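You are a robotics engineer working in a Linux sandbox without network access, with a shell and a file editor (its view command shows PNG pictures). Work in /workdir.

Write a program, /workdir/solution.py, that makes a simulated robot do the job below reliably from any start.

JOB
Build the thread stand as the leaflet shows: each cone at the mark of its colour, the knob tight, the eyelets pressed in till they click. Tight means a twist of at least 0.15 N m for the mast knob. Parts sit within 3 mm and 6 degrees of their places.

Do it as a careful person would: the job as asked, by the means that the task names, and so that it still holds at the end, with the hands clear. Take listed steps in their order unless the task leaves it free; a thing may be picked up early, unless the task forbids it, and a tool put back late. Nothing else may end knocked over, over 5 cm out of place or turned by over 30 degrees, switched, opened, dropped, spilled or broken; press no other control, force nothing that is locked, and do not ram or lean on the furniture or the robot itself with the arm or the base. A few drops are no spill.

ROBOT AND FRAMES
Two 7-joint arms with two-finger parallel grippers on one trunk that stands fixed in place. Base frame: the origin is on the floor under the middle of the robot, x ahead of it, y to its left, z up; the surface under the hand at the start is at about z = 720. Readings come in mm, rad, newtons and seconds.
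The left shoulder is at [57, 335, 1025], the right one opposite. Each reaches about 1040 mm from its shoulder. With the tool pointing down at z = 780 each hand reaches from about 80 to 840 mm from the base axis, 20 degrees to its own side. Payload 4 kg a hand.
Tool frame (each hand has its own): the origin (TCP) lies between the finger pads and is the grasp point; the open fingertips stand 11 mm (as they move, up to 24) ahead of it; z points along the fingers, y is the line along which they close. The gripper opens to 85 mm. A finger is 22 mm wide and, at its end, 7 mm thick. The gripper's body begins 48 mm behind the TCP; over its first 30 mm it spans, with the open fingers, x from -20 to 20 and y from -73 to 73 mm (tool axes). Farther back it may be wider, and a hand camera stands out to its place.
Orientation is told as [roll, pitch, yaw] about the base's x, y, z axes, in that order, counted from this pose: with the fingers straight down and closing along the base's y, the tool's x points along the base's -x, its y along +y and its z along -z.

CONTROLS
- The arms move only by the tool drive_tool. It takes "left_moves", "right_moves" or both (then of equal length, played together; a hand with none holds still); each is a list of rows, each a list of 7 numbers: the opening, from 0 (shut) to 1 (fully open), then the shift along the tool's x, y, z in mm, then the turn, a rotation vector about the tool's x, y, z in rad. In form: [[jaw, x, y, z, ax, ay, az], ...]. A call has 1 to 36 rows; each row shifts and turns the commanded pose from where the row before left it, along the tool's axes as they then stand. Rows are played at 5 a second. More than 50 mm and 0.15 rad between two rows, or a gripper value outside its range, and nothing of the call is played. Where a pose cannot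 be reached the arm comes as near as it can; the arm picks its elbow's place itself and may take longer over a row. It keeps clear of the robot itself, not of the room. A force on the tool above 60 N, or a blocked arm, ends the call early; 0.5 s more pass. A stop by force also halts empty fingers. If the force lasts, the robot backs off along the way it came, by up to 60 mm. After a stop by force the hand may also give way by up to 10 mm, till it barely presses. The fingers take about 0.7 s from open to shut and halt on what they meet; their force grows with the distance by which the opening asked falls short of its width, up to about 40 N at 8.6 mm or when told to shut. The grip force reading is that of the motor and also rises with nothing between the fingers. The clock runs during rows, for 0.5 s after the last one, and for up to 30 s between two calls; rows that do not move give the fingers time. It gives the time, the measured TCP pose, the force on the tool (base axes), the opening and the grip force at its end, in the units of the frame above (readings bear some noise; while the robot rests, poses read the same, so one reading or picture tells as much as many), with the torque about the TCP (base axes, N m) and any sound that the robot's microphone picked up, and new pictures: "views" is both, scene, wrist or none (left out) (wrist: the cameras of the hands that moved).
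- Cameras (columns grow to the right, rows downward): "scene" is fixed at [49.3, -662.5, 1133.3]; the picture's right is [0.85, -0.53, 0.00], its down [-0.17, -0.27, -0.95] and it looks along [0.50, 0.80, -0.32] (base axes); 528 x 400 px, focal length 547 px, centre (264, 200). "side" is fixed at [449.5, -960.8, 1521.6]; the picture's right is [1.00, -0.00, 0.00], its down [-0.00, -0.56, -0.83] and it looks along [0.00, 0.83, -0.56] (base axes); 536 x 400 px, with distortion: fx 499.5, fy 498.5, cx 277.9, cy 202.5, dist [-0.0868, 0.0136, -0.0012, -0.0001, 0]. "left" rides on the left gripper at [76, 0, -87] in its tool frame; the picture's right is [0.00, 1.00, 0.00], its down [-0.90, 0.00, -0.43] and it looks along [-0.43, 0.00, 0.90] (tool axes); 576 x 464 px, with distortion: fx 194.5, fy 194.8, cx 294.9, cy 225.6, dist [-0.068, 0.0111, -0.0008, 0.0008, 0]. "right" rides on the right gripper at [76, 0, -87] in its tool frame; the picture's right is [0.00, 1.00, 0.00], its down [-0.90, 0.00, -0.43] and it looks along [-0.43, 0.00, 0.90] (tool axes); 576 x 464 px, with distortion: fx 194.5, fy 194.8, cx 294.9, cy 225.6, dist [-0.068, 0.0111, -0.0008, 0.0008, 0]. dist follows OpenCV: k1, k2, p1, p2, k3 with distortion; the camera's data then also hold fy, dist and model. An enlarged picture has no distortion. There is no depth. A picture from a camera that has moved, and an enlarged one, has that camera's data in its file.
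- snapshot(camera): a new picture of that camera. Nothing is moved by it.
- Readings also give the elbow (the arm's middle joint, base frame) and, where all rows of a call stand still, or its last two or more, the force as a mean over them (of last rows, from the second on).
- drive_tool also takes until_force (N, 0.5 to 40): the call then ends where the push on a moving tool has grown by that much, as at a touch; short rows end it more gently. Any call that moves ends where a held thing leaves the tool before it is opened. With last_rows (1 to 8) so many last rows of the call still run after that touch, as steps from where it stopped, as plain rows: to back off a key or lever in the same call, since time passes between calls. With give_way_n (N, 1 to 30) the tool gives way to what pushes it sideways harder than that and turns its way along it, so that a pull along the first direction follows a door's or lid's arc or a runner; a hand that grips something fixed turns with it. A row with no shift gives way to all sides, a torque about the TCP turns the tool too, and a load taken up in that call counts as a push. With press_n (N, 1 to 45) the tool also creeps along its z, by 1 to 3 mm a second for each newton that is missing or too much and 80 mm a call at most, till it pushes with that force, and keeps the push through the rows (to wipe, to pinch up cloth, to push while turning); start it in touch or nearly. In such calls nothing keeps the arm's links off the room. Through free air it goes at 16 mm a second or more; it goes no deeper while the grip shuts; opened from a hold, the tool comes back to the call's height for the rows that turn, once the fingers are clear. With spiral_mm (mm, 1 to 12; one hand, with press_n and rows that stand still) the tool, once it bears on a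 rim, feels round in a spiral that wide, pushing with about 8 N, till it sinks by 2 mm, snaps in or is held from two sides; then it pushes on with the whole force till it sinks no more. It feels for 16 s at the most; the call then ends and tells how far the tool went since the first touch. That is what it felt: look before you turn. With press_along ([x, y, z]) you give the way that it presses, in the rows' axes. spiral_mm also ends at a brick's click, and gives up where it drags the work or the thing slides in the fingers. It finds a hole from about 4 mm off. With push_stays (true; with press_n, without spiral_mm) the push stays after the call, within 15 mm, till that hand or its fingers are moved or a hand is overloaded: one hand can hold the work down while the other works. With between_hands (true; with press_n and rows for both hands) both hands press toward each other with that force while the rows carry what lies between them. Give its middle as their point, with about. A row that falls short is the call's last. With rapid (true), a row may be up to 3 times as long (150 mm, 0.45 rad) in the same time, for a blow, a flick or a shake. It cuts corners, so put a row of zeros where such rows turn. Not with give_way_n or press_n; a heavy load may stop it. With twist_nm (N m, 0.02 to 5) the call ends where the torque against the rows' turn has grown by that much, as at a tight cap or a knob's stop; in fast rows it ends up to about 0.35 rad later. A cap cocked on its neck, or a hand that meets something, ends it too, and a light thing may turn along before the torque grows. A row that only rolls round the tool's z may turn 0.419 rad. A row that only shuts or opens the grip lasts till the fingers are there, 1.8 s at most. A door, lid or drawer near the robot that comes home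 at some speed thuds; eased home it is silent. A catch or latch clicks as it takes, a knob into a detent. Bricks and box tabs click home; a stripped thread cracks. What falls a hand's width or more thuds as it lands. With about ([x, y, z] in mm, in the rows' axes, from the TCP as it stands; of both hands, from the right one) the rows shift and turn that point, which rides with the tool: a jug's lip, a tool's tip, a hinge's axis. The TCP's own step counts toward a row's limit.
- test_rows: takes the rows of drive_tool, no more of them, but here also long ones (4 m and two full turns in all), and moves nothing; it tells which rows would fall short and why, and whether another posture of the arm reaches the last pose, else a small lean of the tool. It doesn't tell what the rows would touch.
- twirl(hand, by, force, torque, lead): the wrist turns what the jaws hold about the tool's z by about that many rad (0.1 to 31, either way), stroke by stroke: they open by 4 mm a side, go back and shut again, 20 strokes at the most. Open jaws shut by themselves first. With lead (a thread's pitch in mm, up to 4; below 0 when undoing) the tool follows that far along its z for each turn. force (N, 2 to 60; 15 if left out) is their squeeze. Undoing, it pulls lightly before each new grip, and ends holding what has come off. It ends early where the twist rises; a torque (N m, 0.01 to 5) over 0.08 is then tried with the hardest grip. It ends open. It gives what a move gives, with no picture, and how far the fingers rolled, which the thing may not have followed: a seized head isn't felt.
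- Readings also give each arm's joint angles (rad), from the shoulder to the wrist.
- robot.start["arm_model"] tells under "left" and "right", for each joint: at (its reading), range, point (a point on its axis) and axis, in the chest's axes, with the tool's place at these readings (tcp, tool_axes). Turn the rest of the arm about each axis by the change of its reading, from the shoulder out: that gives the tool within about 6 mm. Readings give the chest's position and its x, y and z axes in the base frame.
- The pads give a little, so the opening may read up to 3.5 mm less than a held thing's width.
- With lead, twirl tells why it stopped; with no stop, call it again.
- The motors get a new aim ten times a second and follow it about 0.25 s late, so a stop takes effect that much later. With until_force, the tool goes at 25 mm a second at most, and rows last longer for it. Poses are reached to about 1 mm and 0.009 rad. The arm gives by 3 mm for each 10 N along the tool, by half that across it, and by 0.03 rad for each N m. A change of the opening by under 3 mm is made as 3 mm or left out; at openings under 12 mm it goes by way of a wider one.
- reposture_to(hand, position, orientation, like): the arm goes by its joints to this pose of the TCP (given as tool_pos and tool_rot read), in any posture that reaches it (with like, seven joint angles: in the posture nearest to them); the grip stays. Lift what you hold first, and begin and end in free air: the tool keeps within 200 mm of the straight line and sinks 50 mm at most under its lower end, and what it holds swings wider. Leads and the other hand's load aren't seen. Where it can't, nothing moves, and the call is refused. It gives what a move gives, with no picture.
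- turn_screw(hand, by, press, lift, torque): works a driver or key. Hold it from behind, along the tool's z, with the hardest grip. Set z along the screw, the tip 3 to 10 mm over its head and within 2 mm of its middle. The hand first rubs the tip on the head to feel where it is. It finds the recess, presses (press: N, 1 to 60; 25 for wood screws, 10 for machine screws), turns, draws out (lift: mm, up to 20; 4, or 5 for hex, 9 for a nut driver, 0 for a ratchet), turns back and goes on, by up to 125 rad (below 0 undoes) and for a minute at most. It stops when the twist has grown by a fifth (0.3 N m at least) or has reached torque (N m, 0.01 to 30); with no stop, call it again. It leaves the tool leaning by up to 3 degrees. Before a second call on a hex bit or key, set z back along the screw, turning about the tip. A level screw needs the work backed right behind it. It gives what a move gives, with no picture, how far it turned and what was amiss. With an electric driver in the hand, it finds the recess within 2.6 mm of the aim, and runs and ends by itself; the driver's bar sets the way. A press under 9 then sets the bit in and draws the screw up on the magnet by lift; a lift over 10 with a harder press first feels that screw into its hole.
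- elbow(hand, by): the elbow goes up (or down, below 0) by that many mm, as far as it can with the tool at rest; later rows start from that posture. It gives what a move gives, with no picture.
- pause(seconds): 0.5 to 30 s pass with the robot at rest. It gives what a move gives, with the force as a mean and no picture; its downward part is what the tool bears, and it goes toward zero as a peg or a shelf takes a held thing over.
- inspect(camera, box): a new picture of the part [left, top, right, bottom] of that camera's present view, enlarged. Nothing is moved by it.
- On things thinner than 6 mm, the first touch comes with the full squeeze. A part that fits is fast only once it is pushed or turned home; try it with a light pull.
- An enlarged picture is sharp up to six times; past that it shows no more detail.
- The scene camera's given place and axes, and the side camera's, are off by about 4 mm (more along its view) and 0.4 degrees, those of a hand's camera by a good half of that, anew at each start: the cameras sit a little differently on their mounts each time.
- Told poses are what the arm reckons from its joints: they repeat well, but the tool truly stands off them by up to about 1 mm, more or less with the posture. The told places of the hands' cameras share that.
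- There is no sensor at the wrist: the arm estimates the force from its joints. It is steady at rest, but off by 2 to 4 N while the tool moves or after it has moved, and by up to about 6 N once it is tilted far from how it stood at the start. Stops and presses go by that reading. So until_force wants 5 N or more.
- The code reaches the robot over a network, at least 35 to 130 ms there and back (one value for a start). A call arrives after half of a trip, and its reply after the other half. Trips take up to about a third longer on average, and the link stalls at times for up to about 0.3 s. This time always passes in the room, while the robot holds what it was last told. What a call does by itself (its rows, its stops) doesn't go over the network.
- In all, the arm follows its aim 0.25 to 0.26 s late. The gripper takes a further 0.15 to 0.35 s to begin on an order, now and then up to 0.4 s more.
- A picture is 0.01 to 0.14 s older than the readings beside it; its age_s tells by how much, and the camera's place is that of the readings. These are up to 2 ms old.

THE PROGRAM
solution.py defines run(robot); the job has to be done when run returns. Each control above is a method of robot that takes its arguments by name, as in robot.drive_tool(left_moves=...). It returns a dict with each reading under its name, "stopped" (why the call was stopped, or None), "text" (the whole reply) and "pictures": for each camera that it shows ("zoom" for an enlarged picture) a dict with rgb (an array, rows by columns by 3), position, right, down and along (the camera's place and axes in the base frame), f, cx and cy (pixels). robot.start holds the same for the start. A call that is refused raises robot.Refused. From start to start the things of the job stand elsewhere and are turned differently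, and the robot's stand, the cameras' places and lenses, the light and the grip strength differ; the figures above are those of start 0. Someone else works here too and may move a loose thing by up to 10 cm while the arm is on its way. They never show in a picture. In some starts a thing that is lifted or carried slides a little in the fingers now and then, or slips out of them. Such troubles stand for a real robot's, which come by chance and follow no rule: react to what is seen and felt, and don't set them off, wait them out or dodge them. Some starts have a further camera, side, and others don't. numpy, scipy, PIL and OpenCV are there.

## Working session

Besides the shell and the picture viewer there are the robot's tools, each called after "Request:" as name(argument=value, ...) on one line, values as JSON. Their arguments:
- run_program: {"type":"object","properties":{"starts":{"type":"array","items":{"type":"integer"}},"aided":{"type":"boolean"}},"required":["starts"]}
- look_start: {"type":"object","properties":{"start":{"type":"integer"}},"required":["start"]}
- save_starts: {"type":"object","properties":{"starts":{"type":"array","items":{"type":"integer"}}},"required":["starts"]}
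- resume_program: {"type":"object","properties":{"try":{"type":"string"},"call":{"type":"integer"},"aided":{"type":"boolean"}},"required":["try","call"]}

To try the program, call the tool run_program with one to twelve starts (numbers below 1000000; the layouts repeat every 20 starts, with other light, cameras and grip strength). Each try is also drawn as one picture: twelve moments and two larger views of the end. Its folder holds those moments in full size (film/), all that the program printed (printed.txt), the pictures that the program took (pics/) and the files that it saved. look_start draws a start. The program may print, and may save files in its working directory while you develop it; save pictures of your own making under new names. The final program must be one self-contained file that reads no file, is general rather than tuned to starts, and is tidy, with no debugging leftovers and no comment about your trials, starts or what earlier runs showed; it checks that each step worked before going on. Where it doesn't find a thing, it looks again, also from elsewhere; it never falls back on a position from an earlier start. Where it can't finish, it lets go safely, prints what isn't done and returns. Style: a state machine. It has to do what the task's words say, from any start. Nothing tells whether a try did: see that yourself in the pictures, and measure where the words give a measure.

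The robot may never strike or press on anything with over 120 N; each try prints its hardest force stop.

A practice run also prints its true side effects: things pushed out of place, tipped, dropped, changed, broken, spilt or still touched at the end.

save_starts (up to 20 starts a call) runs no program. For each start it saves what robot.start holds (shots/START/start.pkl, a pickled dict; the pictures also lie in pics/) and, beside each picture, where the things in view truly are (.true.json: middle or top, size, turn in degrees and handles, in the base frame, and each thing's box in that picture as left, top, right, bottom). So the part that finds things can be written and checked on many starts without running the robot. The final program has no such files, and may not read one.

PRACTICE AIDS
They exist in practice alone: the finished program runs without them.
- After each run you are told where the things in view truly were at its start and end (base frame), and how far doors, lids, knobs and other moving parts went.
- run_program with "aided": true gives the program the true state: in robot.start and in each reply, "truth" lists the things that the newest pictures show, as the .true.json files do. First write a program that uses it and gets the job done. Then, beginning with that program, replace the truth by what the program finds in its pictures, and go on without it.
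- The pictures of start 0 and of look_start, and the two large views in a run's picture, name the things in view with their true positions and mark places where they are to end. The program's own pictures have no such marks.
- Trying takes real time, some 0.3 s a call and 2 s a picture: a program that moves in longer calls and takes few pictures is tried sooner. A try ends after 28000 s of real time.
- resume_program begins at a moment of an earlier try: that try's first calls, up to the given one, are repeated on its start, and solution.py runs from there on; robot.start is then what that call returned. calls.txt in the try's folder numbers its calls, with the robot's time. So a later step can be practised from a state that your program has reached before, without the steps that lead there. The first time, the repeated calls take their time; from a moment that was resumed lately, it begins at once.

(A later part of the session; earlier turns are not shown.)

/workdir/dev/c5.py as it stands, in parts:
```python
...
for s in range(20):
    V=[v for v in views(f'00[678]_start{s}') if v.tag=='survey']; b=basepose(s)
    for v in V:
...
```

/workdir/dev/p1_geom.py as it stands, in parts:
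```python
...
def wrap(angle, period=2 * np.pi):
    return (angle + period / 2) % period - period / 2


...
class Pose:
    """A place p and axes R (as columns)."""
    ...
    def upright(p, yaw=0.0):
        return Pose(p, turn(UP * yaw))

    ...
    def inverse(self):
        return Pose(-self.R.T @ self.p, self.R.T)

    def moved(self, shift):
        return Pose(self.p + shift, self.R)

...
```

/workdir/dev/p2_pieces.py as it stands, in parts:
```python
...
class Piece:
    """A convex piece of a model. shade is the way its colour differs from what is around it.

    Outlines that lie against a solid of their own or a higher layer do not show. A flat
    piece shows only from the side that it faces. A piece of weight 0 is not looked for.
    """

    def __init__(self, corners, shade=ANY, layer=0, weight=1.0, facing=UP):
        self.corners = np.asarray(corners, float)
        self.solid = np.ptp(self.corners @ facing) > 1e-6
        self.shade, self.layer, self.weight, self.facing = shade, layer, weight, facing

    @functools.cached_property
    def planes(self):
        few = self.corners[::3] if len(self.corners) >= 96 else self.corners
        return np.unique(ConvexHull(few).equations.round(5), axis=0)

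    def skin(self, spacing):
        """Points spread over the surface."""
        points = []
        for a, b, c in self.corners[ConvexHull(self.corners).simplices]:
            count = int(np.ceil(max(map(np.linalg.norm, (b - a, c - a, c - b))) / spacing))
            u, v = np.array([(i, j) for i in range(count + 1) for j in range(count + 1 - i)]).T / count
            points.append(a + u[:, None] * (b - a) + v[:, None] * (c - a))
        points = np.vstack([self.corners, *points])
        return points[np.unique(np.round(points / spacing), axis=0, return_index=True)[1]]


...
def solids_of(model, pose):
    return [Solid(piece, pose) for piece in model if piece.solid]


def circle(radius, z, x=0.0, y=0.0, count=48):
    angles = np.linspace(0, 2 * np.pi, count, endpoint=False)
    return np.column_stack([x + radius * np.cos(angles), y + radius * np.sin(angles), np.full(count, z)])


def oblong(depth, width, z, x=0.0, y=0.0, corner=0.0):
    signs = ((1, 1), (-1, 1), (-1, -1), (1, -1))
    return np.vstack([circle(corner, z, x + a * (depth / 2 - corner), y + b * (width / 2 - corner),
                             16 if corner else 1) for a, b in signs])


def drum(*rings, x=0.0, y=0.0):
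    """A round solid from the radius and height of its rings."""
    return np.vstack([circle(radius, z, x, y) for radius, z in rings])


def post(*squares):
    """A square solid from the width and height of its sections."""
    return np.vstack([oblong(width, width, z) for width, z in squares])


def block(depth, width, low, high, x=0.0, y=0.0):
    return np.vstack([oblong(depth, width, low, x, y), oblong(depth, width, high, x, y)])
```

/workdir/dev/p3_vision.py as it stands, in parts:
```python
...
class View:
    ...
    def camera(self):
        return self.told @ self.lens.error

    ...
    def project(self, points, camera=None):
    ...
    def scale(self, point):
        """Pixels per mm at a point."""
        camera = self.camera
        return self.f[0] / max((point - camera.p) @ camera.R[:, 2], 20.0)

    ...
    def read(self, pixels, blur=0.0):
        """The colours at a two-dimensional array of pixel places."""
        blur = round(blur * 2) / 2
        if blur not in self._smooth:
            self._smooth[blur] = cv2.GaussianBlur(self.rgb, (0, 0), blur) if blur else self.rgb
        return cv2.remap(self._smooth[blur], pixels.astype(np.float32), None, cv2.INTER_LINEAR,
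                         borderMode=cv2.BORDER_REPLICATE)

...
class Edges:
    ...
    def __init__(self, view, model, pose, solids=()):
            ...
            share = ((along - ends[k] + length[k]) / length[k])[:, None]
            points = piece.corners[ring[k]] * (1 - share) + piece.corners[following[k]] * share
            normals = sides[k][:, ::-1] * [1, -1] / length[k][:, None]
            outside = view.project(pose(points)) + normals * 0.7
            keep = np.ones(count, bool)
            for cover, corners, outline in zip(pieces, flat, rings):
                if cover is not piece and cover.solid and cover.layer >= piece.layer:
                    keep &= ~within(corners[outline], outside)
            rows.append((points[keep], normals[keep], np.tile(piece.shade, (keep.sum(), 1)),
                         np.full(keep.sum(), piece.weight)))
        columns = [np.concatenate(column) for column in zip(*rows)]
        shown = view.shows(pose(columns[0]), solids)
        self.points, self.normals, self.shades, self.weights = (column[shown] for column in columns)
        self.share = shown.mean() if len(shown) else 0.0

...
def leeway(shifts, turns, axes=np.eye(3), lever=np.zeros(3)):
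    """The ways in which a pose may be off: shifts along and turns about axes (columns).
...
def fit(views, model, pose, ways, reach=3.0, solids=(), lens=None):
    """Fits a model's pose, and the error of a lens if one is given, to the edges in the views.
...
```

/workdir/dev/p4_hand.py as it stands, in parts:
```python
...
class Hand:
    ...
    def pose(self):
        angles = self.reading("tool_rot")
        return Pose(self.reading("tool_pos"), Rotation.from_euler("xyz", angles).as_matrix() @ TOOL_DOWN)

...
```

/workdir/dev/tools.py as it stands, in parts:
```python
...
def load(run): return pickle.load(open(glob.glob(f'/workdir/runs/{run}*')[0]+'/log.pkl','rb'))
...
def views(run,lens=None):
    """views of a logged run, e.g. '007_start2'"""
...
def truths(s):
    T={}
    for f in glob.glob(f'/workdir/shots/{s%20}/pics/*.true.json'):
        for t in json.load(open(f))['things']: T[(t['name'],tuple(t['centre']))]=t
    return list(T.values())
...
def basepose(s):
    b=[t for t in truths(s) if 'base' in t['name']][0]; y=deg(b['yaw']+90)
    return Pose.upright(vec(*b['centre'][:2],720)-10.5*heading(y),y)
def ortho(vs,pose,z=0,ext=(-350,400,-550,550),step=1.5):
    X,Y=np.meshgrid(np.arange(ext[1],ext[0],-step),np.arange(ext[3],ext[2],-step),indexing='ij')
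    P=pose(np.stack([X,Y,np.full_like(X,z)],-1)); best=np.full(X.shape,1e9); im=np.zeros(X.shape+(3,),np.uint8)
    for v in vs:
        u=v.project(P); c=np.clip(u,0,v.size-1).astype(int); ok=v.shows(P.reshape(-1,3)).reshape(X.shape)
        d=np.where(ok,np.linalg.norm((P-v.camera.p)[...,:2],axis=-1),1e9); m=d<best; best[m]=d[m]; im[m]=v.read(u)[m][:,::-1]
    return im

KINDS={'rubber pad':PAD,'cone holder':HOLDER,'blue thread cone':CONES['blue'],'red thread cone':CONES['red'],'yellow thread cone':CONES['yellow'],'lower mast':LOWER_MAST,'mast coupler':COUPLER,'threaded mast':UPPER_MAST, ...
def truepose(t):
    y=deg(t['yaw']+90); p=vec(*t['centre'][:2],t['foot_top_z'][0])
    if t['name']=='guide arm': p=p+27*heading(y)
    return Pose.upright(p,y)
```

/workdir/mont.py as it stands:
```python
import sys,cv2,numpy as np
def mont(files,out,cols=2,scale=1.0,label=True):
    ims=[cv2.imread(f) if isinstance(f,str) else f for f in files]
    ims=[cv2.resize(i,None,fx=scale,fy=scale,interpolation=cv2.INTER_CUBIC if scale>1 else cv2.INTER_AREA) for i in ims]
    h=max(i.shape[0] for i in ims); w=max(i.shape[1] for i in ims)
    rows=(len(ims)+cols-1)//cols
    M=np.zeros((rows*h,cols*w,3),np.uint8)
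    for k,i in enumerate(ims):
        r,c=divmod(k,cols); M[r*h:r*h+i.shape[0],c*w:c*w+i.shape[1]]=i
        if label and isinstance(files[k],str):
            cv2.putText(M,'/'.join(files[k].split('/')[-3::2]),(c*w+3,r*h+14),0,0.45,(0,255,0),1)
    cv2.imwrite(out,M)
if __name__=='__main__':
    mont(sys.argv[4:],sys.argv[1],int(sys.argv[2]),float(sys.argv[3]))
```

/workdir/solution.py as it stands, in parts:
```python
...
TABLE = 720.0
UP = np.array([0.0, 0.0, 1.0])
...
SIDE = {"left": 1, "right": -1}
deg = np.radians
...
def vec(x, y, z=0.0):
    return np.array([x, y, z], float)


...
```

```bash
cd /workdir/dev; python3 - <<'E'
s=open('p2_pieces.py').read()
a=s.index('ANY ='); b=s.index('    @functools.cached_property\n    def planes')
s=s[:a]+'''# The way in which red, green and blue change at the edge of a patch of each colour.
SHADES = {None: (0, 0, 0), "grey": (-0.5, -0.2, 0.4), "dark": (-0.33, -0.33, -0.33), "hole": (-0.33, -0.33, -0.33),
          "white": (-0.1, 0.1, 0.7), "red": (0.6, -0.6, 0.0), "yellow": (0.3, 0.3, -0.6),
          "blue": (-0.6, 0.0, 0.6), "green": (-0.6, 0.6, 0.0)}


class Piece:
    """A convex piece of a model.

    Outlines that lie against a solid of their own or a higher layer do not show. A flat
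    piece shows only from the side that it faces. A piece of weight 0 is not looked for.
    """

    def __init__(self, corners, colour=None, layer=0, weight=1.0, facing=UP):
        self.corners = np.asarray(corners, float)
        self.solid = np.ptp(self.corners @ facing) > 1e-6
        self.colour, self.layer, self.weight, self.facing = colour, layer, weight, facing

'''+s[b:]
open('p2_pieces.py','w').write(s)
s=open('p3_vision.py').read()
s=s.replace("np.tile(piece.shade,","np.tile(SHADES[piece.colour],")
open('p3_vision.py','w').write(s)
E
cat > p2_models.py <<'E'

# ---------------------------------------------------------------- the parts

PITCH = 78.0
PLATE = 14.0
SPINDLE_TOP = 84.0
SOCKET_X, SOCKET_TOP = 54.0, 54.0
PAD_HEIGHT = 8.6
ROWS = (-PITCH, 0.0, PITCH)
THREADS = ("yellow", "red", "blue")


class Kind:
    """A kind of part. Its model stands on z = 0 as it does in the finished stand.

    grip is the height of the TCP over the foot when it is held, width what the fingers then
    span, and period the turn after which it looks the same (0: it is round).
    """

    def __init__(self, name, model, grip=0.0, width=0.0, period=0.0):
        self.name, self.model = name, model
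        self.grip, self.width, self.period = grip, width, period
        self.corners = np.vstack([piece.corners for piece in model])
        self.height = self.corners[:, 2].max()

    @functools.cached_property
    def skin(self):
        return np.vstack([piece.skin(7.0) for piece in self.model if piece.solid])


def base_kind(colours):
    """The base, about the foot of its middle spindle; x points to the socket."""
    model = [Piece(block(118, 240, 0, PLATE, 10.5), weight=0),
             Piece(block(24, 24, PLATE, SOCKET_TOP, SOCKET_X), layer=1, weight=0),
             Piece(oblong(24, 24, SOCKET_TOP, SOCKET_X), layer=2, weight=0.5)]
    for colour, y in zip(colours, ROWS):
        model += [Piece(oblong(12, 36, PLATE, -37, y, 2.5), colour, 1),
                  Piece(drum((3, PLATE), (3, SPINDLE_TOP - 2.5), (1.5, SPINDLE_TOP), y=y), layer=3, weight=0.5)]
    return Kind("base", model, grip=SOCKET_TOP + 2, width=24, period=2 * np.pi)


def guide_arm_kind(colours):
    """The guide arm, about the foot of its hub."""
    model = [Piece(block(24, 184, 0, 10, -SOCKET_X), "dark"), Piece(block(30, 24, 0, 10, -27), "dark"),
             Piece(post((24, 0), (24, 20)), "dark"), Piece(oblong(8.2, 8.2, 19), "hole", 1, 0.5)]
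    for colour, hole, dot in zip(colours, ROWS, (-60, -18, 60)):
        model += [Piece(circle(6, 10, -SOCKET_X, dot), colour, 1), Piece(circle(5, 9.5, -SOCKET_X, hole), "hole", 1, 0.5)]
    return Kind("guide arm", model, grip=26, width=24, period=2 * np.pi)


def cone_kind(colour):
    model = [Piece(drum((27, 2), (17, 100)), colour), Piece(drum((10, 100), (9.4, 108)), layer=1),
             Piece(circle(7.6, 108), "hole", 2)]
    return Kind(f"{colour} cone", model, grip=75, width=44)


PAD = Kind("pad", [Piece(drum((27, 0), (27, PAD_HEIGHT)), "grey"), Piece(circle(3.55, PAD_HEIGHT), "hole", 1)],
           grip=22.6, width=54)
HOLDER = Kind("cone holder", [Piece(drum((17.2, 0), (13.2, 40)), "white"), Piece(circle(3.45, 40), "hole", 1)],
              grip=38, width=31)
CONES = {colour: cone_kind(colour) for colour in THREADS}
LOWER_MAST = Kind("lower mast", [Piece(post((10, 0), (12, 1), (12, 119), (10, 120))),
                                 Piece(oblong(11, 11, 119.5), layer=1, weight=0.5)],
                  grip=112, width=12, period=np.pi / 2)
COUPLER = Kind("coupler", [Piece(post((23, 0), (23, 64)), "dark"), Piece(oblong(14.4, 14.4, 64), layer=1, weight=0.5)],
               grip=58, width=23, period=np.pi / 2)
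UPPER_MAST = Kind("threaded mast", [Piece(post((10, 0), (12, 1), (12, 110))), Piece(post((8, 110), (8, 129), (7, 129.5))),
                                    Piece(drum((2.8, 129.5), (2.8, 140.5), (2, 141.5)))],
                  grip=101, width=12, period=np.pi / 2)
KNOB = Kind("knob", [Piece(drum((13.6, 0), (13.6, 15)), "green"), Piece(circle(3.25, 15), "hole", 1)],
            grip=26, width=27.5)
EYELET = Kind("eyelet", [Piece(drum((8, 9), (8, 17.5), (6.5, 19)), "white"), Piece(drum((4, 0), (5, 1.5), (5, 9)), "white")],
              grip=35, width=16)

# The rack, about the foot of its first eyelet; x runs along it to the masts.
RACK_TOP = 32.0
RACK = Kind("rack", [Piece(block(204, 58, 0, RACK_TOP, 79), weight=0.3)], period=2 * np.pi)
RACK_PLACES = [(EYELET, vec(x, 0, RACK_TOP - 9)) for x in (0, 35, 70)]
RACK_PLACES += [(LOWER_MAST, vec(112, 0, 7)), (UPPER_MAST, vec(158, 0, 7))]
FULL_RACK = Kind("rack", RACK.model + [Piece(piece.corners + place, piece.colour, piece.layer + 1, piece.weight)
                                       for kind, place in RACK_PLACES for piece in kind.model
                                       if piece is not EYELET.model[1]], period=2 * np.pi)

# The leaflet on its prop, and the wall and the table, about the middle of the leaflet's foot.
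LEAFLET = Kind("leaflet", [Piece([(x, y, z) for x, z in ((0, 3), (150, 266)) for y in (-210, 210)], "white",
                                 facing=vec(-263, 0, 150)),
                           Piece([(x, y, z) for x, z in ((0, 0), (150, 266), (190, 0)) for y in (-212, 212)],
                                 layer=-1, weight=0)], period=2 * np.pi)
WALL = Piece(block(100, 3000, 0, 1200, 235))
TABLE_TOP = Piece(block(590, 3000, -40, 0, -105))

E
cat > p5_chart.py <<'E'

# ---------------------------------------------------------------- finding things

COLOURS = ("grey", "dark", "white", "red", "yellow", "blue", "green")
CELL = 3.0


def colour_masks(view):
    """For each pixel, which of COLOURS it has, judged against the wood of the table."""
    level = np.log(cv2.GaussianBlur(view.rgb, (0, 0), 0.7) + 8)
    red, warm, light = level[..., 0] - level[..., 1], level[..., 1] - level[..., 2], level.mean(-1)
    wood = (red > 0.04) & (red < 0.36) & (warm > 0.16) & (warm < 0.5)
    if wood.sum() < 500:
        return np.zeros((*wood.shape, len(COLOURS)), np.float32)
    red, warm = red - np.median(red[wood]), warm - np.median(warm[wood])
    weights = wood.astype(np.float32) + 1e-3
    light = light - cv2.GaussianBlur(light * weights, (0, 0), 14) / cv2.GaussianBlur(weights, (0, 0), 14)
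    plain = (warm < -0.15) & (warm > -0.56) & (red > -0.42) & (red < 0.0)
    masks = (plain & (light > -0.75) & (light < 0.2), (plain & (light < -0.35)) | (light < -0.9), plain & (light > 0.02),
             (red > 0.35) & (warm < 0), (warm > 0.4) & (np.abs(red) < 0.2), (red < -0.36) & (warm < -0.56),
             (red < -0.5) & (warm > -0.3))
    return np.stack(masks, -1).astype(np.float32)


class Chart:
    """What several whole views show over a patch of the table, level by level."""

    def __init__(self, views, low, high):
        self.views, self.low = views, np.array(low[:2], float)
        axes = [np.arange(a, b, CELL) for a, b in zip(low[:2], high[:2])]
        self.grid = np.stack(np.meshgrid(*axes, [TABLE], indexing="ij"), -1)[:, :, 0]
        self.masks, self.levels = [], {}
        for view in views:
            free = np.ones(view.rgb.shape[:2], np.float32)
            for solid in view.hand_solids:
                cv2.fillConvexPoly(free, cv2.convexHull(view.project(solid.corners).astype(np.int32)), 0)
            free = cv2.erode(free, np.ones((7, 7)))[..., None]
            self.masks.append(np.concatenate([colour_masks(view) * free, free], -1))

    def level(self, height):
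        """For each colour, the share of the views that show it at each place at this height."""
        height = 5 * round(height / 5) if height < 50 else 10 * round(height / 10)
        if height not in self.levels:
            points, total = self.grid + UP * height, 0.0
            for view, masks in zip(self.views, self.masks):
                rays = points - view.camera.p
                steep = (np.maximum(-rays[..., 2:], 0) / np.linalg.norm(rays, axis=-1, keepdims=True)) ** 4
                pixels = view.project(points).astype(np.float32)
                total = total + steep * np.concatenate([cv2.remap(masks[..., k:k + 4].copy(), pixels, None, cv2.INTER_LINEAR)
                                                        for k in (0, 4)], -1)
            shares = np.moveaxis(total[..., :-1] / (total[..., -1:] + 0.01), -1, 0)
            self.levels[height] = dict(zip(COLOURS, np.pad(shares, ((0, 0), (90, 90), (90, 90))).astype(np.float32)))
        return self.levels[height]

    def mean(self, colour, points):
        """For each place of a model, the share of its points that have a colour."""
        rows, columns = self.grid.shape[:2]
        cells = np.round(points[:, :2] / CELL).astype(int) + 90
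        return sum(self.level(z)[colour][i:i + rows, j:j + columns] for (i, j), z in zip(cells, points[:, 2])) / len(points)

    def guesses(self, kind, poses, count):
        """The likeliest places for a kind that rests in one of the poses: scores and poses."""
        scores = np.array([np.mean([self.mean(colour, inner) - self.mean(colour, outer)
                                    for colour, inner, outer in probes(kind, pose)], axis=0) for pose in poses])
        best = ndimage.gaussian_filter(scores.max(0), 0.7)
        peaks = np.argwhere((best == ndimage.maximum_filter(best, 9)) & (best > 0.2))
        peaks = sorted(peaks, key=lambda cell: -best[tuple(cell)])[:count]
        return [(float(best[i, j]), poses[scores[:, i, j].argmax()].moved(self.grid[i, j])) for i, j in peaks]


def probes(kind, pose):
    """For each coloured piece, points that should have its colour and points that should not."""
    found = []
    for piece in kind.model:
        if piece.colour in COLOURS:
            corners = pose(piece.corners)
            middle = corners.mean(0)
            few = corners[np.linspace(0, len(corners) - 1, min(len(corners), 14)).astype(int)]
            inner = np.vstack([middle + (few - middle) * (0.7 if piece.solid else 0.5), middle + (few[::3] - middle) * 0.35])
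            ways = circle(1, 0, count=12)
            outer = corners[(corners @ ways.T + corners[:, 2:] * 0.01).argmax(0)] + ways * 7
            found.append((piece.colour, inner, outer))
    return found


def turns_of(kind, middle=0.0, span=np.pi, step=deg(6)):
    """Upright poses at the origin that differ for this kind."""
    if not kind.period:
        return [Pose()]
    span = min(span, kind.period / 2)
    step = step if kind.period > np.pi else deg(15)
    return [Pose.upright((0, 0, 0), middle + yaw) for yaw in np.arange(-span, span - 1e-6, step)]


def on_table(kind, size=4.0):
    return leeway((size, size, 0), (0, 0, 0.1 if kind.period else 0))

E
cat > t1.py <<'E'
from tools import *
exec(open('p5_chart.py').read())
import time
GA=guide_arm_kind(THREADS); BASE=base_kind(THREADS)
for s in map(int,sys.argv[1:]):
    t0=time.time(); A=views(f'00[678]_start{s}'); b=basepose(s)
    ch=Chart([v for v in A if v.tag=='start'],(200,-350),(850,350))
    g=ch.guesses(BASE,turns_of(BASE,0,deg(30)),2)
    print(s,'base',[(round(a,2),(p.p-b.p)[:2].round(),round(np.degrees(wrap(p.yaw-b.yaw)))) for a,p in g])
    V=[v for v in A if v.tag=='survey']
    ch=Chart(V,b.p-(330,480,0),b.p+(330,480,0))
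    line=''
    for n,k in list(KINDS.items())+[('rack',FULL_RACK)]:
        if k in(LOWER_MAST,UPPER_MAST,EYELET): continue
        T=[truepose(t) for t in truths(s) if t['name']==(n if n!='rack' else 'thread eyelet')]
        good=[];bad=[]
        for sc,p in ch.guesses(k,turns_of(k),len(T)+3):
            p2,sup=fit(V,k.model,p,on_table(k),6)
            d=min(np.linalg.norm((p2.p-t.p)[:2]) for t in T)
            (good if d<8 else bad).append((round(sc,2),round(sup,2)))
        line+=f"{k.name[:6]}:{min(good,key=lambda x:x[0]*x[1]) if len(good)>=len(T) else 'MISS'}/{max(bad,key=lambda x:x[0]*x[1]) if bad else ''} ".replace(', ',',').replace('0.','.')
    print('  ',line,round(time.time()-t0))
E
sed -i "s/^KINDS=/GUIDE_ARM=guide_arm_kind(THREADS)\nKINDS=/" tools.py
OMP_NUM_THREADS=1 python3 t1.py 0 1 2 3 4 5 6 7 8 9 > /tmp/a.txt 2>&1 & OMP_NUM_THREADS=1 python3 t1.py 10 11 12 13 14 15 16 17 18 19 >/tmp/b.txt 2>&1; wait; cat /tmp/a.txt /tmp/b.txt
```

```text
0 base [(0.65, array([-4.,  0.]), -1), (0.34, array([ 83., 216.]), -25)]
   pad:(.98,.97)/(.66,.21) cone h:(.73,.87)/(.72,.05) blue c:(.47,.98)/(.64,.12) red co:(.53,.68)/(.43,.19) yellow:(.63,.72)/(.34,.15) couple:(.72,.72)/(.76,.42) guide :(.79,.82)/(.36,.19) knob:(.9,.92)/(.24,.05) rack:(.86,.64)/(.87,.35)  4
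1 base [(0.7, array([ 0., -3.]), 0), (0.44, array([ 70., 258.]), -6)]
   pad:(.98,.65)/(.5,.26) cone h:(.75,.73)/(.73,.05) blue c:(.55,.58)/(.57,.15) red co:(.52,.59)/(.48,.14) yellow:(.62,.47)/(.3,.14) couple:(.75,.48)/(.75,.5) guide :(.74,.7)/(.38,.19) knob:(.86,.83)/(.3,.11) rack:(.85,.57)/(.84,.29)  4
2 base [(0.73, array([-3., -3.]), -2), (0.47, array([ 54., 249.]), 16)]
   pad:(.98,.99)/(.52,.29) cone h:(.72,.7)/(.71,.18) blue c:(.6,.86)/(.59,.11) red co:(.59,.79)/(.48,.13) yellow:(.62,.71)/(.34,.05) couple:MISS/(.82,.48) guide :(.72,.8)/(.32,.22) knob:(.81,.71)/ rack:(.83,.58)/(.84,.32)  4
3 base [(0.81, array([ 0., -2.]), 0), (0.31, array([178., 259.]), 0)]
   pad:(.97,.62)/(.54,.12) cone h:(.7,.86)/(.76,.19) blue c:(.54,.8)/(.44,.16) red co:(.61,.75)/(.46,.25) yellow:(.64,.7)/(.4,.16) couple:MISS/(.8,.46) guide :(.62,.57)/(.35,.15) knob:(.78,.69)/ rack:(.84,.62)/(.83,.34)  4
4 base [(0.68, array([ 0., -5.]), -2), (0.45, array([ 69., 259.]), -2)]
   pad:(.88,.75)/(.6,.28) cone h:MISS/(.72,.02) blue c:(.59,.98)/(.57,.18) red co:(.54,.78)/(.47,.18) yellow:(.58,.77)/(.32,.14) couple:MISS/(.85,.4) guide :(.71,.68)/(.3,.15) knob:(.86,.84)/ rack:(.82,.6)/(.82,.31)  4
5 base [(0.56, array([ 1., -0.]), 3), (0.29, array([-140., -354.]), -21)]
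   pad:(.98,.98)/(.57,.25) cone h:(.9,.7)/(.76,.17) blue c:(.64,.81)/(.55,.07) red co:(.61,.61)/(.48,.15) yellow:(.58,.71)/(.32,.14) couple:(.9,.82)/(.85,.46) guide :(.72,.62)/(.31,.17) knob:(.9,.89)/(.39,.16) rack:(.81,.53)/(.81,.34)  4
6 base [(0.85, array([-3.,  0.]), -1), (0.31, array([-81., 120.]), -19)]
   pad:(.97,.88)/(.57,.11) cone h:(.73,.8)/(.84,.17) blue c:(.63,.74)/(.45,.17) red co:(.56,.68)/(.46,.18) yellow:(.65,.65)/(.33,.11) couple:MISS/(.7,.37) guide :(.71,.82)/(.3,.2) knob:(.85,.86)/ rack:(.81,.65)/(.8,.31)  4
7 base [(0.82, array([0., 2.]), 1), (0.45, array([  6., 170.]), 1)]
   pad:(.97,.95)/(.5,.18) cone h:MISS/(.71,.03) blue c:(.61,.83)/(.59,.14) red co:(.61,.67)/(.44,.18) yellow:(.55,.71)/(.35,.08) couple:MISS/(.79,.46) guide :(.74,.84)/(.32,.23) knob:(.86,.92)/ rack:(.8,.66)/(.79,.38)  4
8 base [(0.84, array([-2.,  2.]), 0), (0.44, array([ 58., 251.]), 6)]
   pad:(.99,.98)/(.58,.18) cone h:(.71,.86)/(.7,.19) blue c:(.57,.86)/(.4,.1) red co:(.55,.72)/(.47,.16) yellow:(.65,.69)/(.41,.12) couple:(.82,.75)/(.82,.56) guide :(.71,.79)/(.33,.2) knob:(.9,.92)/ rack:(.77,.39)/(.77,.31)  4
9 base [(0.72, array([-4.,  1.]), 1), (0.32, array([188., 271.]), -11)]
   pad:(.99,.89)/(.63,.21) cone h:MISS/(.76,.09) blue c:(.52,.67)/(.68,.1) red co:(.58,.61)/(.53,.15) yellow:(.6,.6)/(.36,.09) couple:(.87,.86)/(.83,.34) guide :(.7,.71)/(.31,.23) knob:(.81,.75)/ rack:(.82,.64)/(.84,.33)  4
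10 base [(0.62, array([2., 0.]), 0), (0.44, array([106., 246.]), -12)]
   pad:(.94,.86)/(.49,.25) cone h:(.71,.82)/(.74,.07) blue c:(.57,.78)/(.6,.19) red co:MISS/(.49,.37) yellow:(.62,.66)/(.34,.05) couple:MISS/(.79,.34) guide :(.66,.6)/(.34,.13) knob:(.84,.81)/ rack:(.81,.65)/(.81,.28)  4
11 base [(0.78, array([0., 0.]), 0), (0.46, array([112., 255.]), 12)]
   pad:(.95,.58)/(.51,.24) cone h:MISS/(.7,.2) blue c:(.56,.55)/(.46,.24) red co:MISS/(.44,.24) yellow:(.64,.64)/(.33,.08) couple:MISS/(.76,.51) guide :(.74,.83)/(.31,.2) knob:(.86,.92)/(.46,.23) rack:(.79,.43)/(.79,.28)  4
12 base [(0.73, array([ 1., -1.]), -2), (0.28, array([-158., -334.]), -8)]
   pad:(.97,.79)/(.54,.16) cone h:MISS/(.73,.04) blue c:(.57,.81)/(.58,.12) red co:(.5,.75)/(.43,.1) yellow:(.66,.73)/(.33,.06) couple:(.68,.63)/(.76,.31) guide :(.65,.49)/(.28,.15) knob:(.84,.81)/ rack:(.79,.42)/(.79,.31)  4
13 base [(0.59, array([-2., -5.]), -2), (0.31, array([-188.,  391.]), 10)]
   pad:(.98,.8)/(.58,.15) cone h:(.75,.88)/(.67,.12) blue c:(.59,.86)/(.68,.15) red co:(.6,.37)/(.43,.19) yellow:(.6,.75)/(.41,.14) couple:(.82,.86)/(.8,.41) guide :(.73,.77)/(.36,.14) knob:(.87,.86)/(.41,.09) rack:(.8,.46)/(.79,.34)  4
14 base [(0.62, array([ 3., -5.]), -3), (0.43, array([ 75., 253.]), 15)]
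   pad:(.97,.54)/(.52,.15) cone h:MISS/(.68,.09) blue c:(.48,.81)/(.63,.11) red co:(.53,.66)/(.31,.24) yellow:(.55,.67)/(.31,.12) couple:MISS/(.76,.45) guide :(.68,.52)/(.36,.15) knob:(.92,.83)/ rack:(.77,.5)/(.78,.36)  4
15 base [(0.56, array([-5., -3.]), -2), (0.3, array([-38., 150.]), -20)]
   pad:(.97,.99)/(.65,.15) cone h:MISS/(.67,.13) blue c:(.56,.98)/(.71,.15) red co:(.51,.81)/(.35,.14) yellow:(.57,.75)/(.34,.04) couple:MISS/(.82,.35) guide :(.69,.61)/(.31,.2) knob:(.87,.84)/ rack:(.89,.63)/(.88,.38)  3
16 base [(0.69, array([2., 3.]), 0), (0.28, array([ 14., 189.]), -6)]
   pad:(.99,.79)/(.57,.34) cone h:(.73,.78)/(.65,.25) blue c:(.53,.74)/(.76,.17) red co:(.51,.66)/(.43,.23) yellow:(.6,.55)/(.43,.1) couple:(.79,.86)/(.72,.38) guide :(.64,.47)/(.33,.15) knob:(.83,.81)/(.29,.16) rack:(.84,.65)/(.82,.36)  4
17 base [(0.71, array([-1.,  1.]), -2), (0.32, array([119., 247.]), -20)]
   pad:(.97,.96)/(.49,.16) cone h:(.71,.57)/(.65,.16) blue c:(.61,.97)/(.67,.18) red co:(.64,.87)/(.46,.23) yellow:(.57,.8)/(.3,.15) couple:MISS/(.71,.4) guide :(.7,.67)/(.3,.18) knob:(.89,.77)/ rack:(.76,.57)/(.74,.32)  4
18 base [(0.65, array([-3.,  2.]), 1), (0.27, array([-102.,   68.]), -5)]
   pad:(.95,.5)/(.59,.24) cone h:(.7,.53)/(.72,.19) blue c:(.59,.6)/(.46,.16) red co:(.57,.5)/(.4,.16) yellow:(.55,.5)/(.32,.11) couple:MISS/(.81,.38) guide :(.68,.55)/(.31,.13) knob:(.87,.69)/ rack:(.77,.56)/(.76,.35)  4
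19 base [(0.79, array([ 1., -1.]), -1), (0.42, array([ 67., 236.]), -19)]
   pad:(.9,.73)/(.56,.13) cone h:(.76,.62)/(.7,.05) blue c:(.59,.56)/(.56,.19) red co:(.53,.52)/(.49,.15) yellow:(.65,.47)/(.36,.11) couple:MISS/(.85,.37) guide :(.73,.76)/(.3,.26) knob:(.89,.86)/ rack:(.88,.68)/(.86,.33)  4
```

```bash
cd /workdir/dev; python3 - <<'E'
from tools import *
st=pickle.load(open('/workdir/shots/0/start.pkl','rb'))
m=st['arm_model']['left']
for k in m: print(k,np.array(m[k]).round(2).tolist())
print(st.keys())
near=[]
for s in range(20):
    for t in truths(s):
        c=t['centre']; near.append((round(min(np.hypot(c[0]-60,c[1]-330),np.hypot(c[0]-60,c[1]+330))),s,t['name'],c[:2]))
print(sorted(near)[:8])
E
grep -h -o "test_rows.*" ../runs/00[2-5]*/calls.txt | head -3; cat kin.py | head -40
```

```text
at [-0.53, 0.5, -1.09, 1.53, 0.44, 1.38, 2.55]
range [[-3.05, 3.05], [-2.2, 2.2], [-3.05, 3.05], [0.03, 2.53], [-3.05, 3.05], [-2.04, 2.04], [-3.05, 3.05]]
point [[60.0, 330.0, -128.4], [57.3, 334.6, 0.0], [140.1, 390.9, 185.1], [223.4, 436.6, 372.9], [390.9, 317.6, 337.3], [477.3, 259.5, 317.9], [477.5, 259.5, 150.4]]
axis [[0.0, 0.0, -1.0], [-0.51, 0.86, 0.0], [0.41, 0.24, 0.88], [0.44, 0.79, -0.42], [0.82, -0.55, -0.18], [0.56, 0.83, 0.0], [0.0, 0.0, -1.0]]
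test_rows
test_rows
test_rows
import pickle,numpy as np
from lib0 import *
from scipy.optimize import least_squares
d=pickle.load(open('../shots/2/start.pkl','rb'))
def fk(h,q):
    m=d['arm_model'][h]; p=np.array(m['tcp']); R=np.array(m['tool_axes']).T; pts=np.array(m['point'],float)
    for i in range(6,-1,-1):
        a=np.array(m['axis'][i]); Q=Rot.from_rotvec(a/np.linalg.norm(a)*(q[i]-m['at'][i])).as_matrix(); c=np.array(m['point'][i])
        p=c+Q@(p-c); R=Q@R; pts[i+1:]=c+(pts[i+1:]-c)@Q.T
    return p+d['chest position'],R,pts+d['chest position']
def ik(h,p,R,q0,w=1.):
    rg=np.array(d['arm_model'][h]['range'])
    def f(q):
        a,A,_=fk(h,q); return np.r_[a-p,300*Rot.from_matrix(A@R.T).as_rotvec(),w*0.05*(q[4])]
    r=least_squares(f,q0,bounds=(rg[:,0],rg[:,1])); return r.x,np.linalg.norm(r.fun[:6])
if __name__=='__main__':
  for s in (0,1,14):
    e=pickle.load(open(f'../shots/{s}/start.pkl','rb'))
    for h in('left','right'): print(fk(h,e[h+'_joint angles'])[0],e[h+'_tool_pos'])
  for h,sg in(('left',1),('right',-1)):
    q0=np.array([0,.6,0,1.3,0,1.3,2.])
    for yaw in(0,45,90,180,270):
        print(h,yaw*sg,np.round(ik(h,[550,50*sg,800],ori(yaw*sg),q0-[0,0,0,0,0,0,np.radians(yaw)])[0],2))
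  for z in(740,850,900,960,1000,1020,1040):
    print(z,[ (x,round(ik('left',[x,106,z],ori(45),np.array([.3,1,0,.6,0,1.5,2.]))[1],1)) for x in(660,680,690,700,710,730,750,770)])Traceback (most recent call last):
  File "<stdin>", line 4, in <module>
numpy._core._exceptions._UFuncOutputCastingError: Cannot cast ufunc 'multiply' output from dtype('float64') to dtype('bool') with casting rule 'same_kind'
```

```bash
cd /workdir/dev; python3 - <<'E'
from tools import *
st=pickle.load(open('/workdir/shots/0/start.pkl','rb'))
print(list(st.keys()))
near=[]
for s in range(20):
    for t in truths(s):
        c=t['centre']; near.append((round(min(np.hypot(c[0]-60,c[1]-330),np.hypot(c[0]-60,c[1]+330))),s,t['name'],c[:2]))
print(sorted(near)[:8])
P=np.array(st['arm_model']['left']['point']); a=np.linalg.norm(P[3]-P[1]); b=np.linalg.norm(P[5]-P[3]); print(a,b,np.sqrt(a*a+b*b+2*a*b*np.cos(2.53)))
E
```

```text
['stopped', 'text', 'time_s', 'left_tool_pos', 'left_tool_rot', 'left_force', 'left_ft_torque', 'left_width', 'left_gripper_force', 'left_joint angles', 'left_elbow', 'right_tool_pos', 'right_tool_rot', 'right_force', 'right_ft_torque', 'right_width', 'right_gripper_force', 'right_joint angles', 'right_elbow', 'chest position', 'chest axes', 'pictures', 'arm_model']
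[(187, 16, 'rubber pad', [247.0, 330.0]), (190, 7, 'rubber pad', [249.0, 310.0]), (195, 0, 'rubber pad', [255.0, 331.0]), (201, 8, 'cone holder', [261.0, -316.0]), (210, 19, 'rubber pad', [264.0, 279.0]), (215, 0, 'cone holder', [252.0, 234.0]), (216, 17, 'cone holder', [257.0, -241.0]), (230, 3, 'cone holder', [276.0, -252.0])]
420.77026986230857 314.4115455895346 243.46088351742867
```

```bash
cd /workdir/dev; python3 - <<'E'
s=open('p5_chart.py').read()
a=s.index('def probes'); b=s.index('def turns_of')
s=s[:a]+'''def probes(kind, pose):
    """For each coloured piece, points that should have its colour and points that should not."""
    if kind.probes:
        return [(colour, pose(inner), pose(outer)) for colour, inner, outer in kind.probes]
    found, ways = [], circle(1, 0, count=10)
    for piece in kind.model:
        if piece.colour in COLOURS:
            corners = pose(piece.corners)
            middle = corners.mean(0)
            few = corners[np.linspace(0, len(corners) - 1, min(len(corners), 14)).astype(int)] - middle
            inner = middle + np.vstack([few * (0.7 if piece.solid else 0.5), few[::3] * 0.35])
            outer = [corners[(corners @ (ways + UP * rise).T).argmax(0)] + ways * 7 for rise in (-0.5, 0.5)]
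            found.append((piece.colour, inner, np.vstack(outer)))
    return found


'''+s[b:]
open('p5_chart.py','w').write(s)
s=open('p2_models.py').read()
s=s.replace("period=0.0):\n        self.name, self.model = name, model","period=0.0, probes=None):\n        self.name, self.model, self.probes = name, model, probes")
a=s.index('LEAFLET =')
s=s[:a]+'''LEAFLET = Kind("leaflet", [Piece([(x, y, z) for x, z in ((-2, 0), (150, 268), (190, 0)) for y in (-214, 214)])],
               period=2 * np.pi,
               probes=[("white", [(8, y, 15) for y in range(-200, 201, 25)], [(-9, y, 0) for y in range(-200, 201, 25)])]
               + [("white", [(x, side * 204, x * 1.75 + 2) for x in (5, 10, 15)],
                   [(x, side * 218, x * 1.75 + 2) for x in (0, 3, 6)]) for side in (1, -1)])
ROOM = [Piece(block(100, 3000, 0, 1200, 235)), Piece(block(590, 3000, -40, 0, -105))]

'''
open('p2_models.py','w').write(s)
E
cat > p6_scene.py <<'E'

class Thing:
    """A thing of some kind, where it was last seen."""

    def __init__(self, kind, pose):
        self.kind, self.pose = kind, pose

    def solids(self):
        return solids_of(self.kind.model, self.pose)


class Scene:
    """Everything that is known to stand on the table."""

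    def __init__(self):
        self.things = []
        self.base = self.leaflet = self.rack = None

    def add(self, kind, pose):
        self.things.append(Thing(kind, pose))
        return self.things[-1]

    def solids(self, *without):
        return [solid for thing in self.things if thing not in without for solid in thing.solids()]

    def obstacles(self, *without):
        return self.solids(*without) + (solids_of(ROOM, self.leaflet.pose) if self.leaflet else [])

    def has_room(self, kind, pose, *without):
        """Whether a thing could be there: on the table and not inside another."""
        if self.leaflet and not -400 < self.leaflet.pose.inverse()(pose.p)[0] < 190:
            return False
        return gap(self.solids(*without), pose(kind.skin), 1.0) > -4

    def spot(self, chart, kind, poses, *without, tries=10):
        """Where the chart's pictures show things of a kind: merits and poses, the best first."""
        found, others = [], self.solids(*without)
        for score, guess in chart.guesses(kind, poses, 4 * tries):
            if len(found) < tries and self.has_room(kind, guess, *without):
                views = [view for view in chart.views if view.scale(guess.p) > 0.3]
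                pose, support = fit(views, kind.model, guess, on_table(kind), 6.0, others)
                found.append((float(np.sqrt(score * support)), pose))
        return sorted(found, key=lambda entry: -entry[0])


def gap(solids, points, limit):
    low, high = points.min(0) - limit, points.max(0) + limit
    return min([limit] + [s.gap(points, limit) for s in solids if np.all(s.low < high) and np.all(s.high > low)])

E
cat > t2.py <<'E'
from tools import *
exec(open('p5_chart.py').read()); exec(open('p6_scene.py').read())
import time
GA=GUIDE_ARM; BASE=base_kind(THREADS); out=[]
for s in map(int,sys.argv[1:]):
    t0=time.time(); lens={}; A=views(f'00[678]_start{s}',lens); b=basepose(s)
    line=f'{s} '
    for h in SIDE:
        C=[v for v in A if v.tag=='calib' and v.hand==h]
        p,sup=fit(C,BASE.model,b,on_table(BASE),8,lens=lens[h]); line+=f'cal {sup:.2f} '
    V=[v for v in A if v.tag=='survey']
    ch=Chart(V,b.p-(330,480,0),b.p+(330,480,0))
    sc=Scene(); sc.base=sc.add(BASE,p)
    g=ch.guesses(LEAFLET,turns_of(LEAFLET,0,deg(9),deg(1.5)),2); sc.leaflet=sc.add(LEAFLET,g[0][1]); line+=f'leaf {g[0][0]:.2f}/{g[1][0]:.2f} {(g[0][1].p-b.p)[:2].round()} {np.degrees(g[0][1].yaw):.0f} '
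    for n,k in [('thread eyelet',FULL_RACK)]+[(n,KINDS[n]) for n in('guide arm','blue thread cone','red thread cone','yellow thread cone','rubber pad','cone holder','mast knob','mast coupler')]:
        T=[truepose(t) for t in truths(s) if t['name']==n]
        F=sc.spot(ch,k,turns_of(k),tries=len(T)+3)
        ok=all(min(np.linalg.norm((p.p-t.p)[:2])+(20*abs(wrap(p.yaw-t.yaw,k.period)) if k.period else 0) for t in T)<4 for m,p in F[:len(T)])
        line+=f"{k.name[:6]}{'' if ok else '!!!'}:{F[len(T)-1][0]:.2f}/{F[len(T)][0] if len(F)>len(T) else 0:.2f} ".replace('0.','.')
        for m,p in F[:len(T)]: sc.add(k,p)
    print(line,round(time.time()-t0))
    im=ortho(V,Pose(b.p),ext=(-100,350,-400,400),step=2)
    for q in sc.leaflet.pose([(0,-210,0),(0,210,0)])-b.p: cv2.circle(im,(int((400-q[1])/2),int((350-q[0])/2)),4,(255,0,255),1)
    cv2.imwrite(f'/tmp/l{s}.png',im)
E
OMP_NUM_THREADS=1 python3 t2.py 0 1 2 3 4 5 6 7 8 9 > /tmp/a.txt 2>&1 & OMP_NUM_THREADS=1 python3 t2.py 10 11 12 13 14 15 16 17 18 19 >/tmp/b.txt 2>&1; wait; cat /tmp/a.txt /tmp/b.txt; python3 ../mont.py /tmp/m.png 4 1 $(for i in $(seq 0 19); do echo /tmp/l$i.png; done)
```

```text
0 cal 0.83 cal 0.89 leaf 0.91/0.65 [108.  36.] -1 rack:.76/.55 guide :.82/.20 blue c:.64/.23 red co:.60/.29 yellow:.64/.23 pad:.97/.39 cone h:.79/.22 knob:.86/.00 couple:.76/.60  4
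1 cal 0.87 cal 0.83 leaf 0.89/0.69 [108.  48.] -3 rack:.74/.51 guide :.77/.26 blue c:.67/.26 red co:.62/.28 yellow:.64/.25 pad:.96/.35 cone h:.75/.28 knob:.86/.00 couple!!!:.52/.49  4
2 cal 0.07 cal 0.07 leaf 0.90/0.71 [111.  -6.] -0 rack:.69/.53 guide :.77/.23 blue c:.71/.19 red co:.69/.29 yellow:.66/.20 pad:.98/.31 cone h:.67/.30 knob:.79/.00 couple!!!:.54/.54  4
3 cal 0.88 cal 0.80 leaf 0.97/0.72 [108.   0.] -0 rack:.72/.52 guide :.76/.25 blue c:.64/.19 red co:.68/.40 yellow:.69/.27 pad:.97/.38 cone h:.75/.34 knob:.82/.00 couple!!!:.60/.59  4
4 cal 0.84 cal 0.87 leaf 0.92/0.68 [108.  30.] -1 rack:.76/.51 guide :.77/.23 blue c:.72/.27 red co:.67/.27 yellow:.64/.27 pad:.87/.33 cone h:.75/.28 knob:.87/.00 couple!!!:.60/.49  4
5 cal 0.82 cal 0.86 leaf 0.92/0.76 [102. -57.] 2 rack:.68/.53 guide :.79/.24 blue c:.74/.16 red co:.63/.27 yellow:.63/.27 pad:.97/.35 cone h:.76/.32 knob:.87/.00 couple:.90/.65  4
6 cal 0.89 cal 0.89 leaf 0.96/0.73 [132.   0.] 2 rack:.73/.50 guide :.79/.24 blue c:.75/.19 red co:.68/.23 yellow:.66/.25 pad:.97/.37 cone h:.78/.27 knob:.87/.00 couple!!!:.56/.49  4
7 cal 0.90 cal 0.93 leaf 0.92/0.78 [126.  -0.] -0 rack:.74/.55 guide :.77/.25 blue c:.69/.27 red co:.63/.23 yellow:.65/.25 pad:.94/.31 cone h:.74/.19 knob:.88/.00 couple!!!:.60/.55  4
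8 cal 0.88 cal 0.86 leaf 0.90/0.70 [102.  -3.] -1 rack:.54/.49 guide :.74/.24 blue c:.73/.25 red co:.62/.29 yellow:.65/.25 pad:.97/.35 cone h:.81/.30 knob:.89/.00 couple:.82/.66  4
9 cal 0.83 cal 0.91 leaf 0.94/0.76 [105.   3.] -3 rack:.74/.51 guide :.76/.27 blue c:.66/.26 red co:.64/.39 yellow:.60/.27 pad:.91/.22 cone h:.78/.21 knob:.83/.00 couple:.86/.61  4
10 cal 0.83 cal 0.90 leaf 0.91/0.71 [123.   0.] -0 rack:.59/.48 guide :.75/.22 blue c:.67/.28 red co!!!:.32/.27 yellow:.63/.26 pad:.96/.32 cone h:.74/.21 knob:.85/.00 couple!!!:.54/.53  4
11 cal 0.90 cal 0.91 leaf 0.90/0.71 [132. -27.] -0 rack:.74/.51 guide :.80/.24 blue c:.69/.24 red co:.61/.25 yellow:.64/.20 pad:.95/.31 cone h:.67/.26 knob:.87/.00 couple!!!:.61/.55  4
12 cal 0.89 cal 0.90 leaf 0.96/0.86 [117.   0.] -1 rack:.75/.54 guide :.83/.25 blue c:.70/.25 red co:.66/.23 yellow:.65/.23 pad:.94/.37 cone h:.76/.25 knob:.87/.00 couple!!!:.48/.48  4
13 cal 0.86 cal 0.84 leaf 0.94/0.67 [114. -21.] -1 rack:.60/.52 guide :.81/.24 blue c!!!:.28/.21 red co!!!:.45/.33 yellow:.64/.29 pad:.92/.33 cone h:.76/.21 knob:.85/.00 couple:.83/.37  4
14 cal 0.83 cal 0.91 leaf 0.87/0.71 [111.   6.] -0 rack:.58/.52 guide :.71/.24 blue c:.67/.21 red co:.62/.29 yellow:.62/.23 pad:.92/.29 cone h:.66/.24 knob:.87/.00 couple!!!:.61/.51  4
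15 cal 0.86 cal 0.84 leaf 0.89/0.75 [102.  15.] -0 rack:.73/.55 guide :.76/.26 blue c:.71/.26 red co:.65/.26 yellow:.65/.23 pad:.97/.24 cone h:.63/.25 knob:.84/.00 couple!!!:.56/.55  4
16 cal 0.85 cal 0.85 leaf 0.95/0.71 [141.  75.] -3 rack:.75/.53 guide :.83/.26 blue c:.66/.29 red co:.64/.26 yellow:.64/.25 pad:.97/.36 cone h:.78/.29 knob:.84/.00 couple:.82/.54  4
17 cal 0.89 cal 0.89 leaf 0.93/0.67 [126.   9.] -3 rack:.75/.53 guide :.77/.24 blue c:.74/.24 red co:.70/.28 yellow:.68/.29 pad:.97/.34 cone h:.75/.23 knob:.88/.00 couple!!!:.59/.56  4
18 cal 0.88 cal 0.88 leaf 0.90/0.82 [108.   3.] -0 rack:.74/.58 guide :.81/.25 blue c:.64/.21 red co:.68/.30 yellow:.66/.27 pad:.95/.25 cone h:.73/.25 knob:.89/.00 couple!!!:.60/.51  4
19 cal 0.86 cal 0.87 leaf 0.95/0.67 [114.  -3.] 2 rack:.76/.55 guide :.77/.28 blue c:.70/.26 red co:.61/.23 yellow:.65/.25 pad:.93/.35 cone h:.74/.30 knob:.88/.00 couple!!!:.56/.52  4
```

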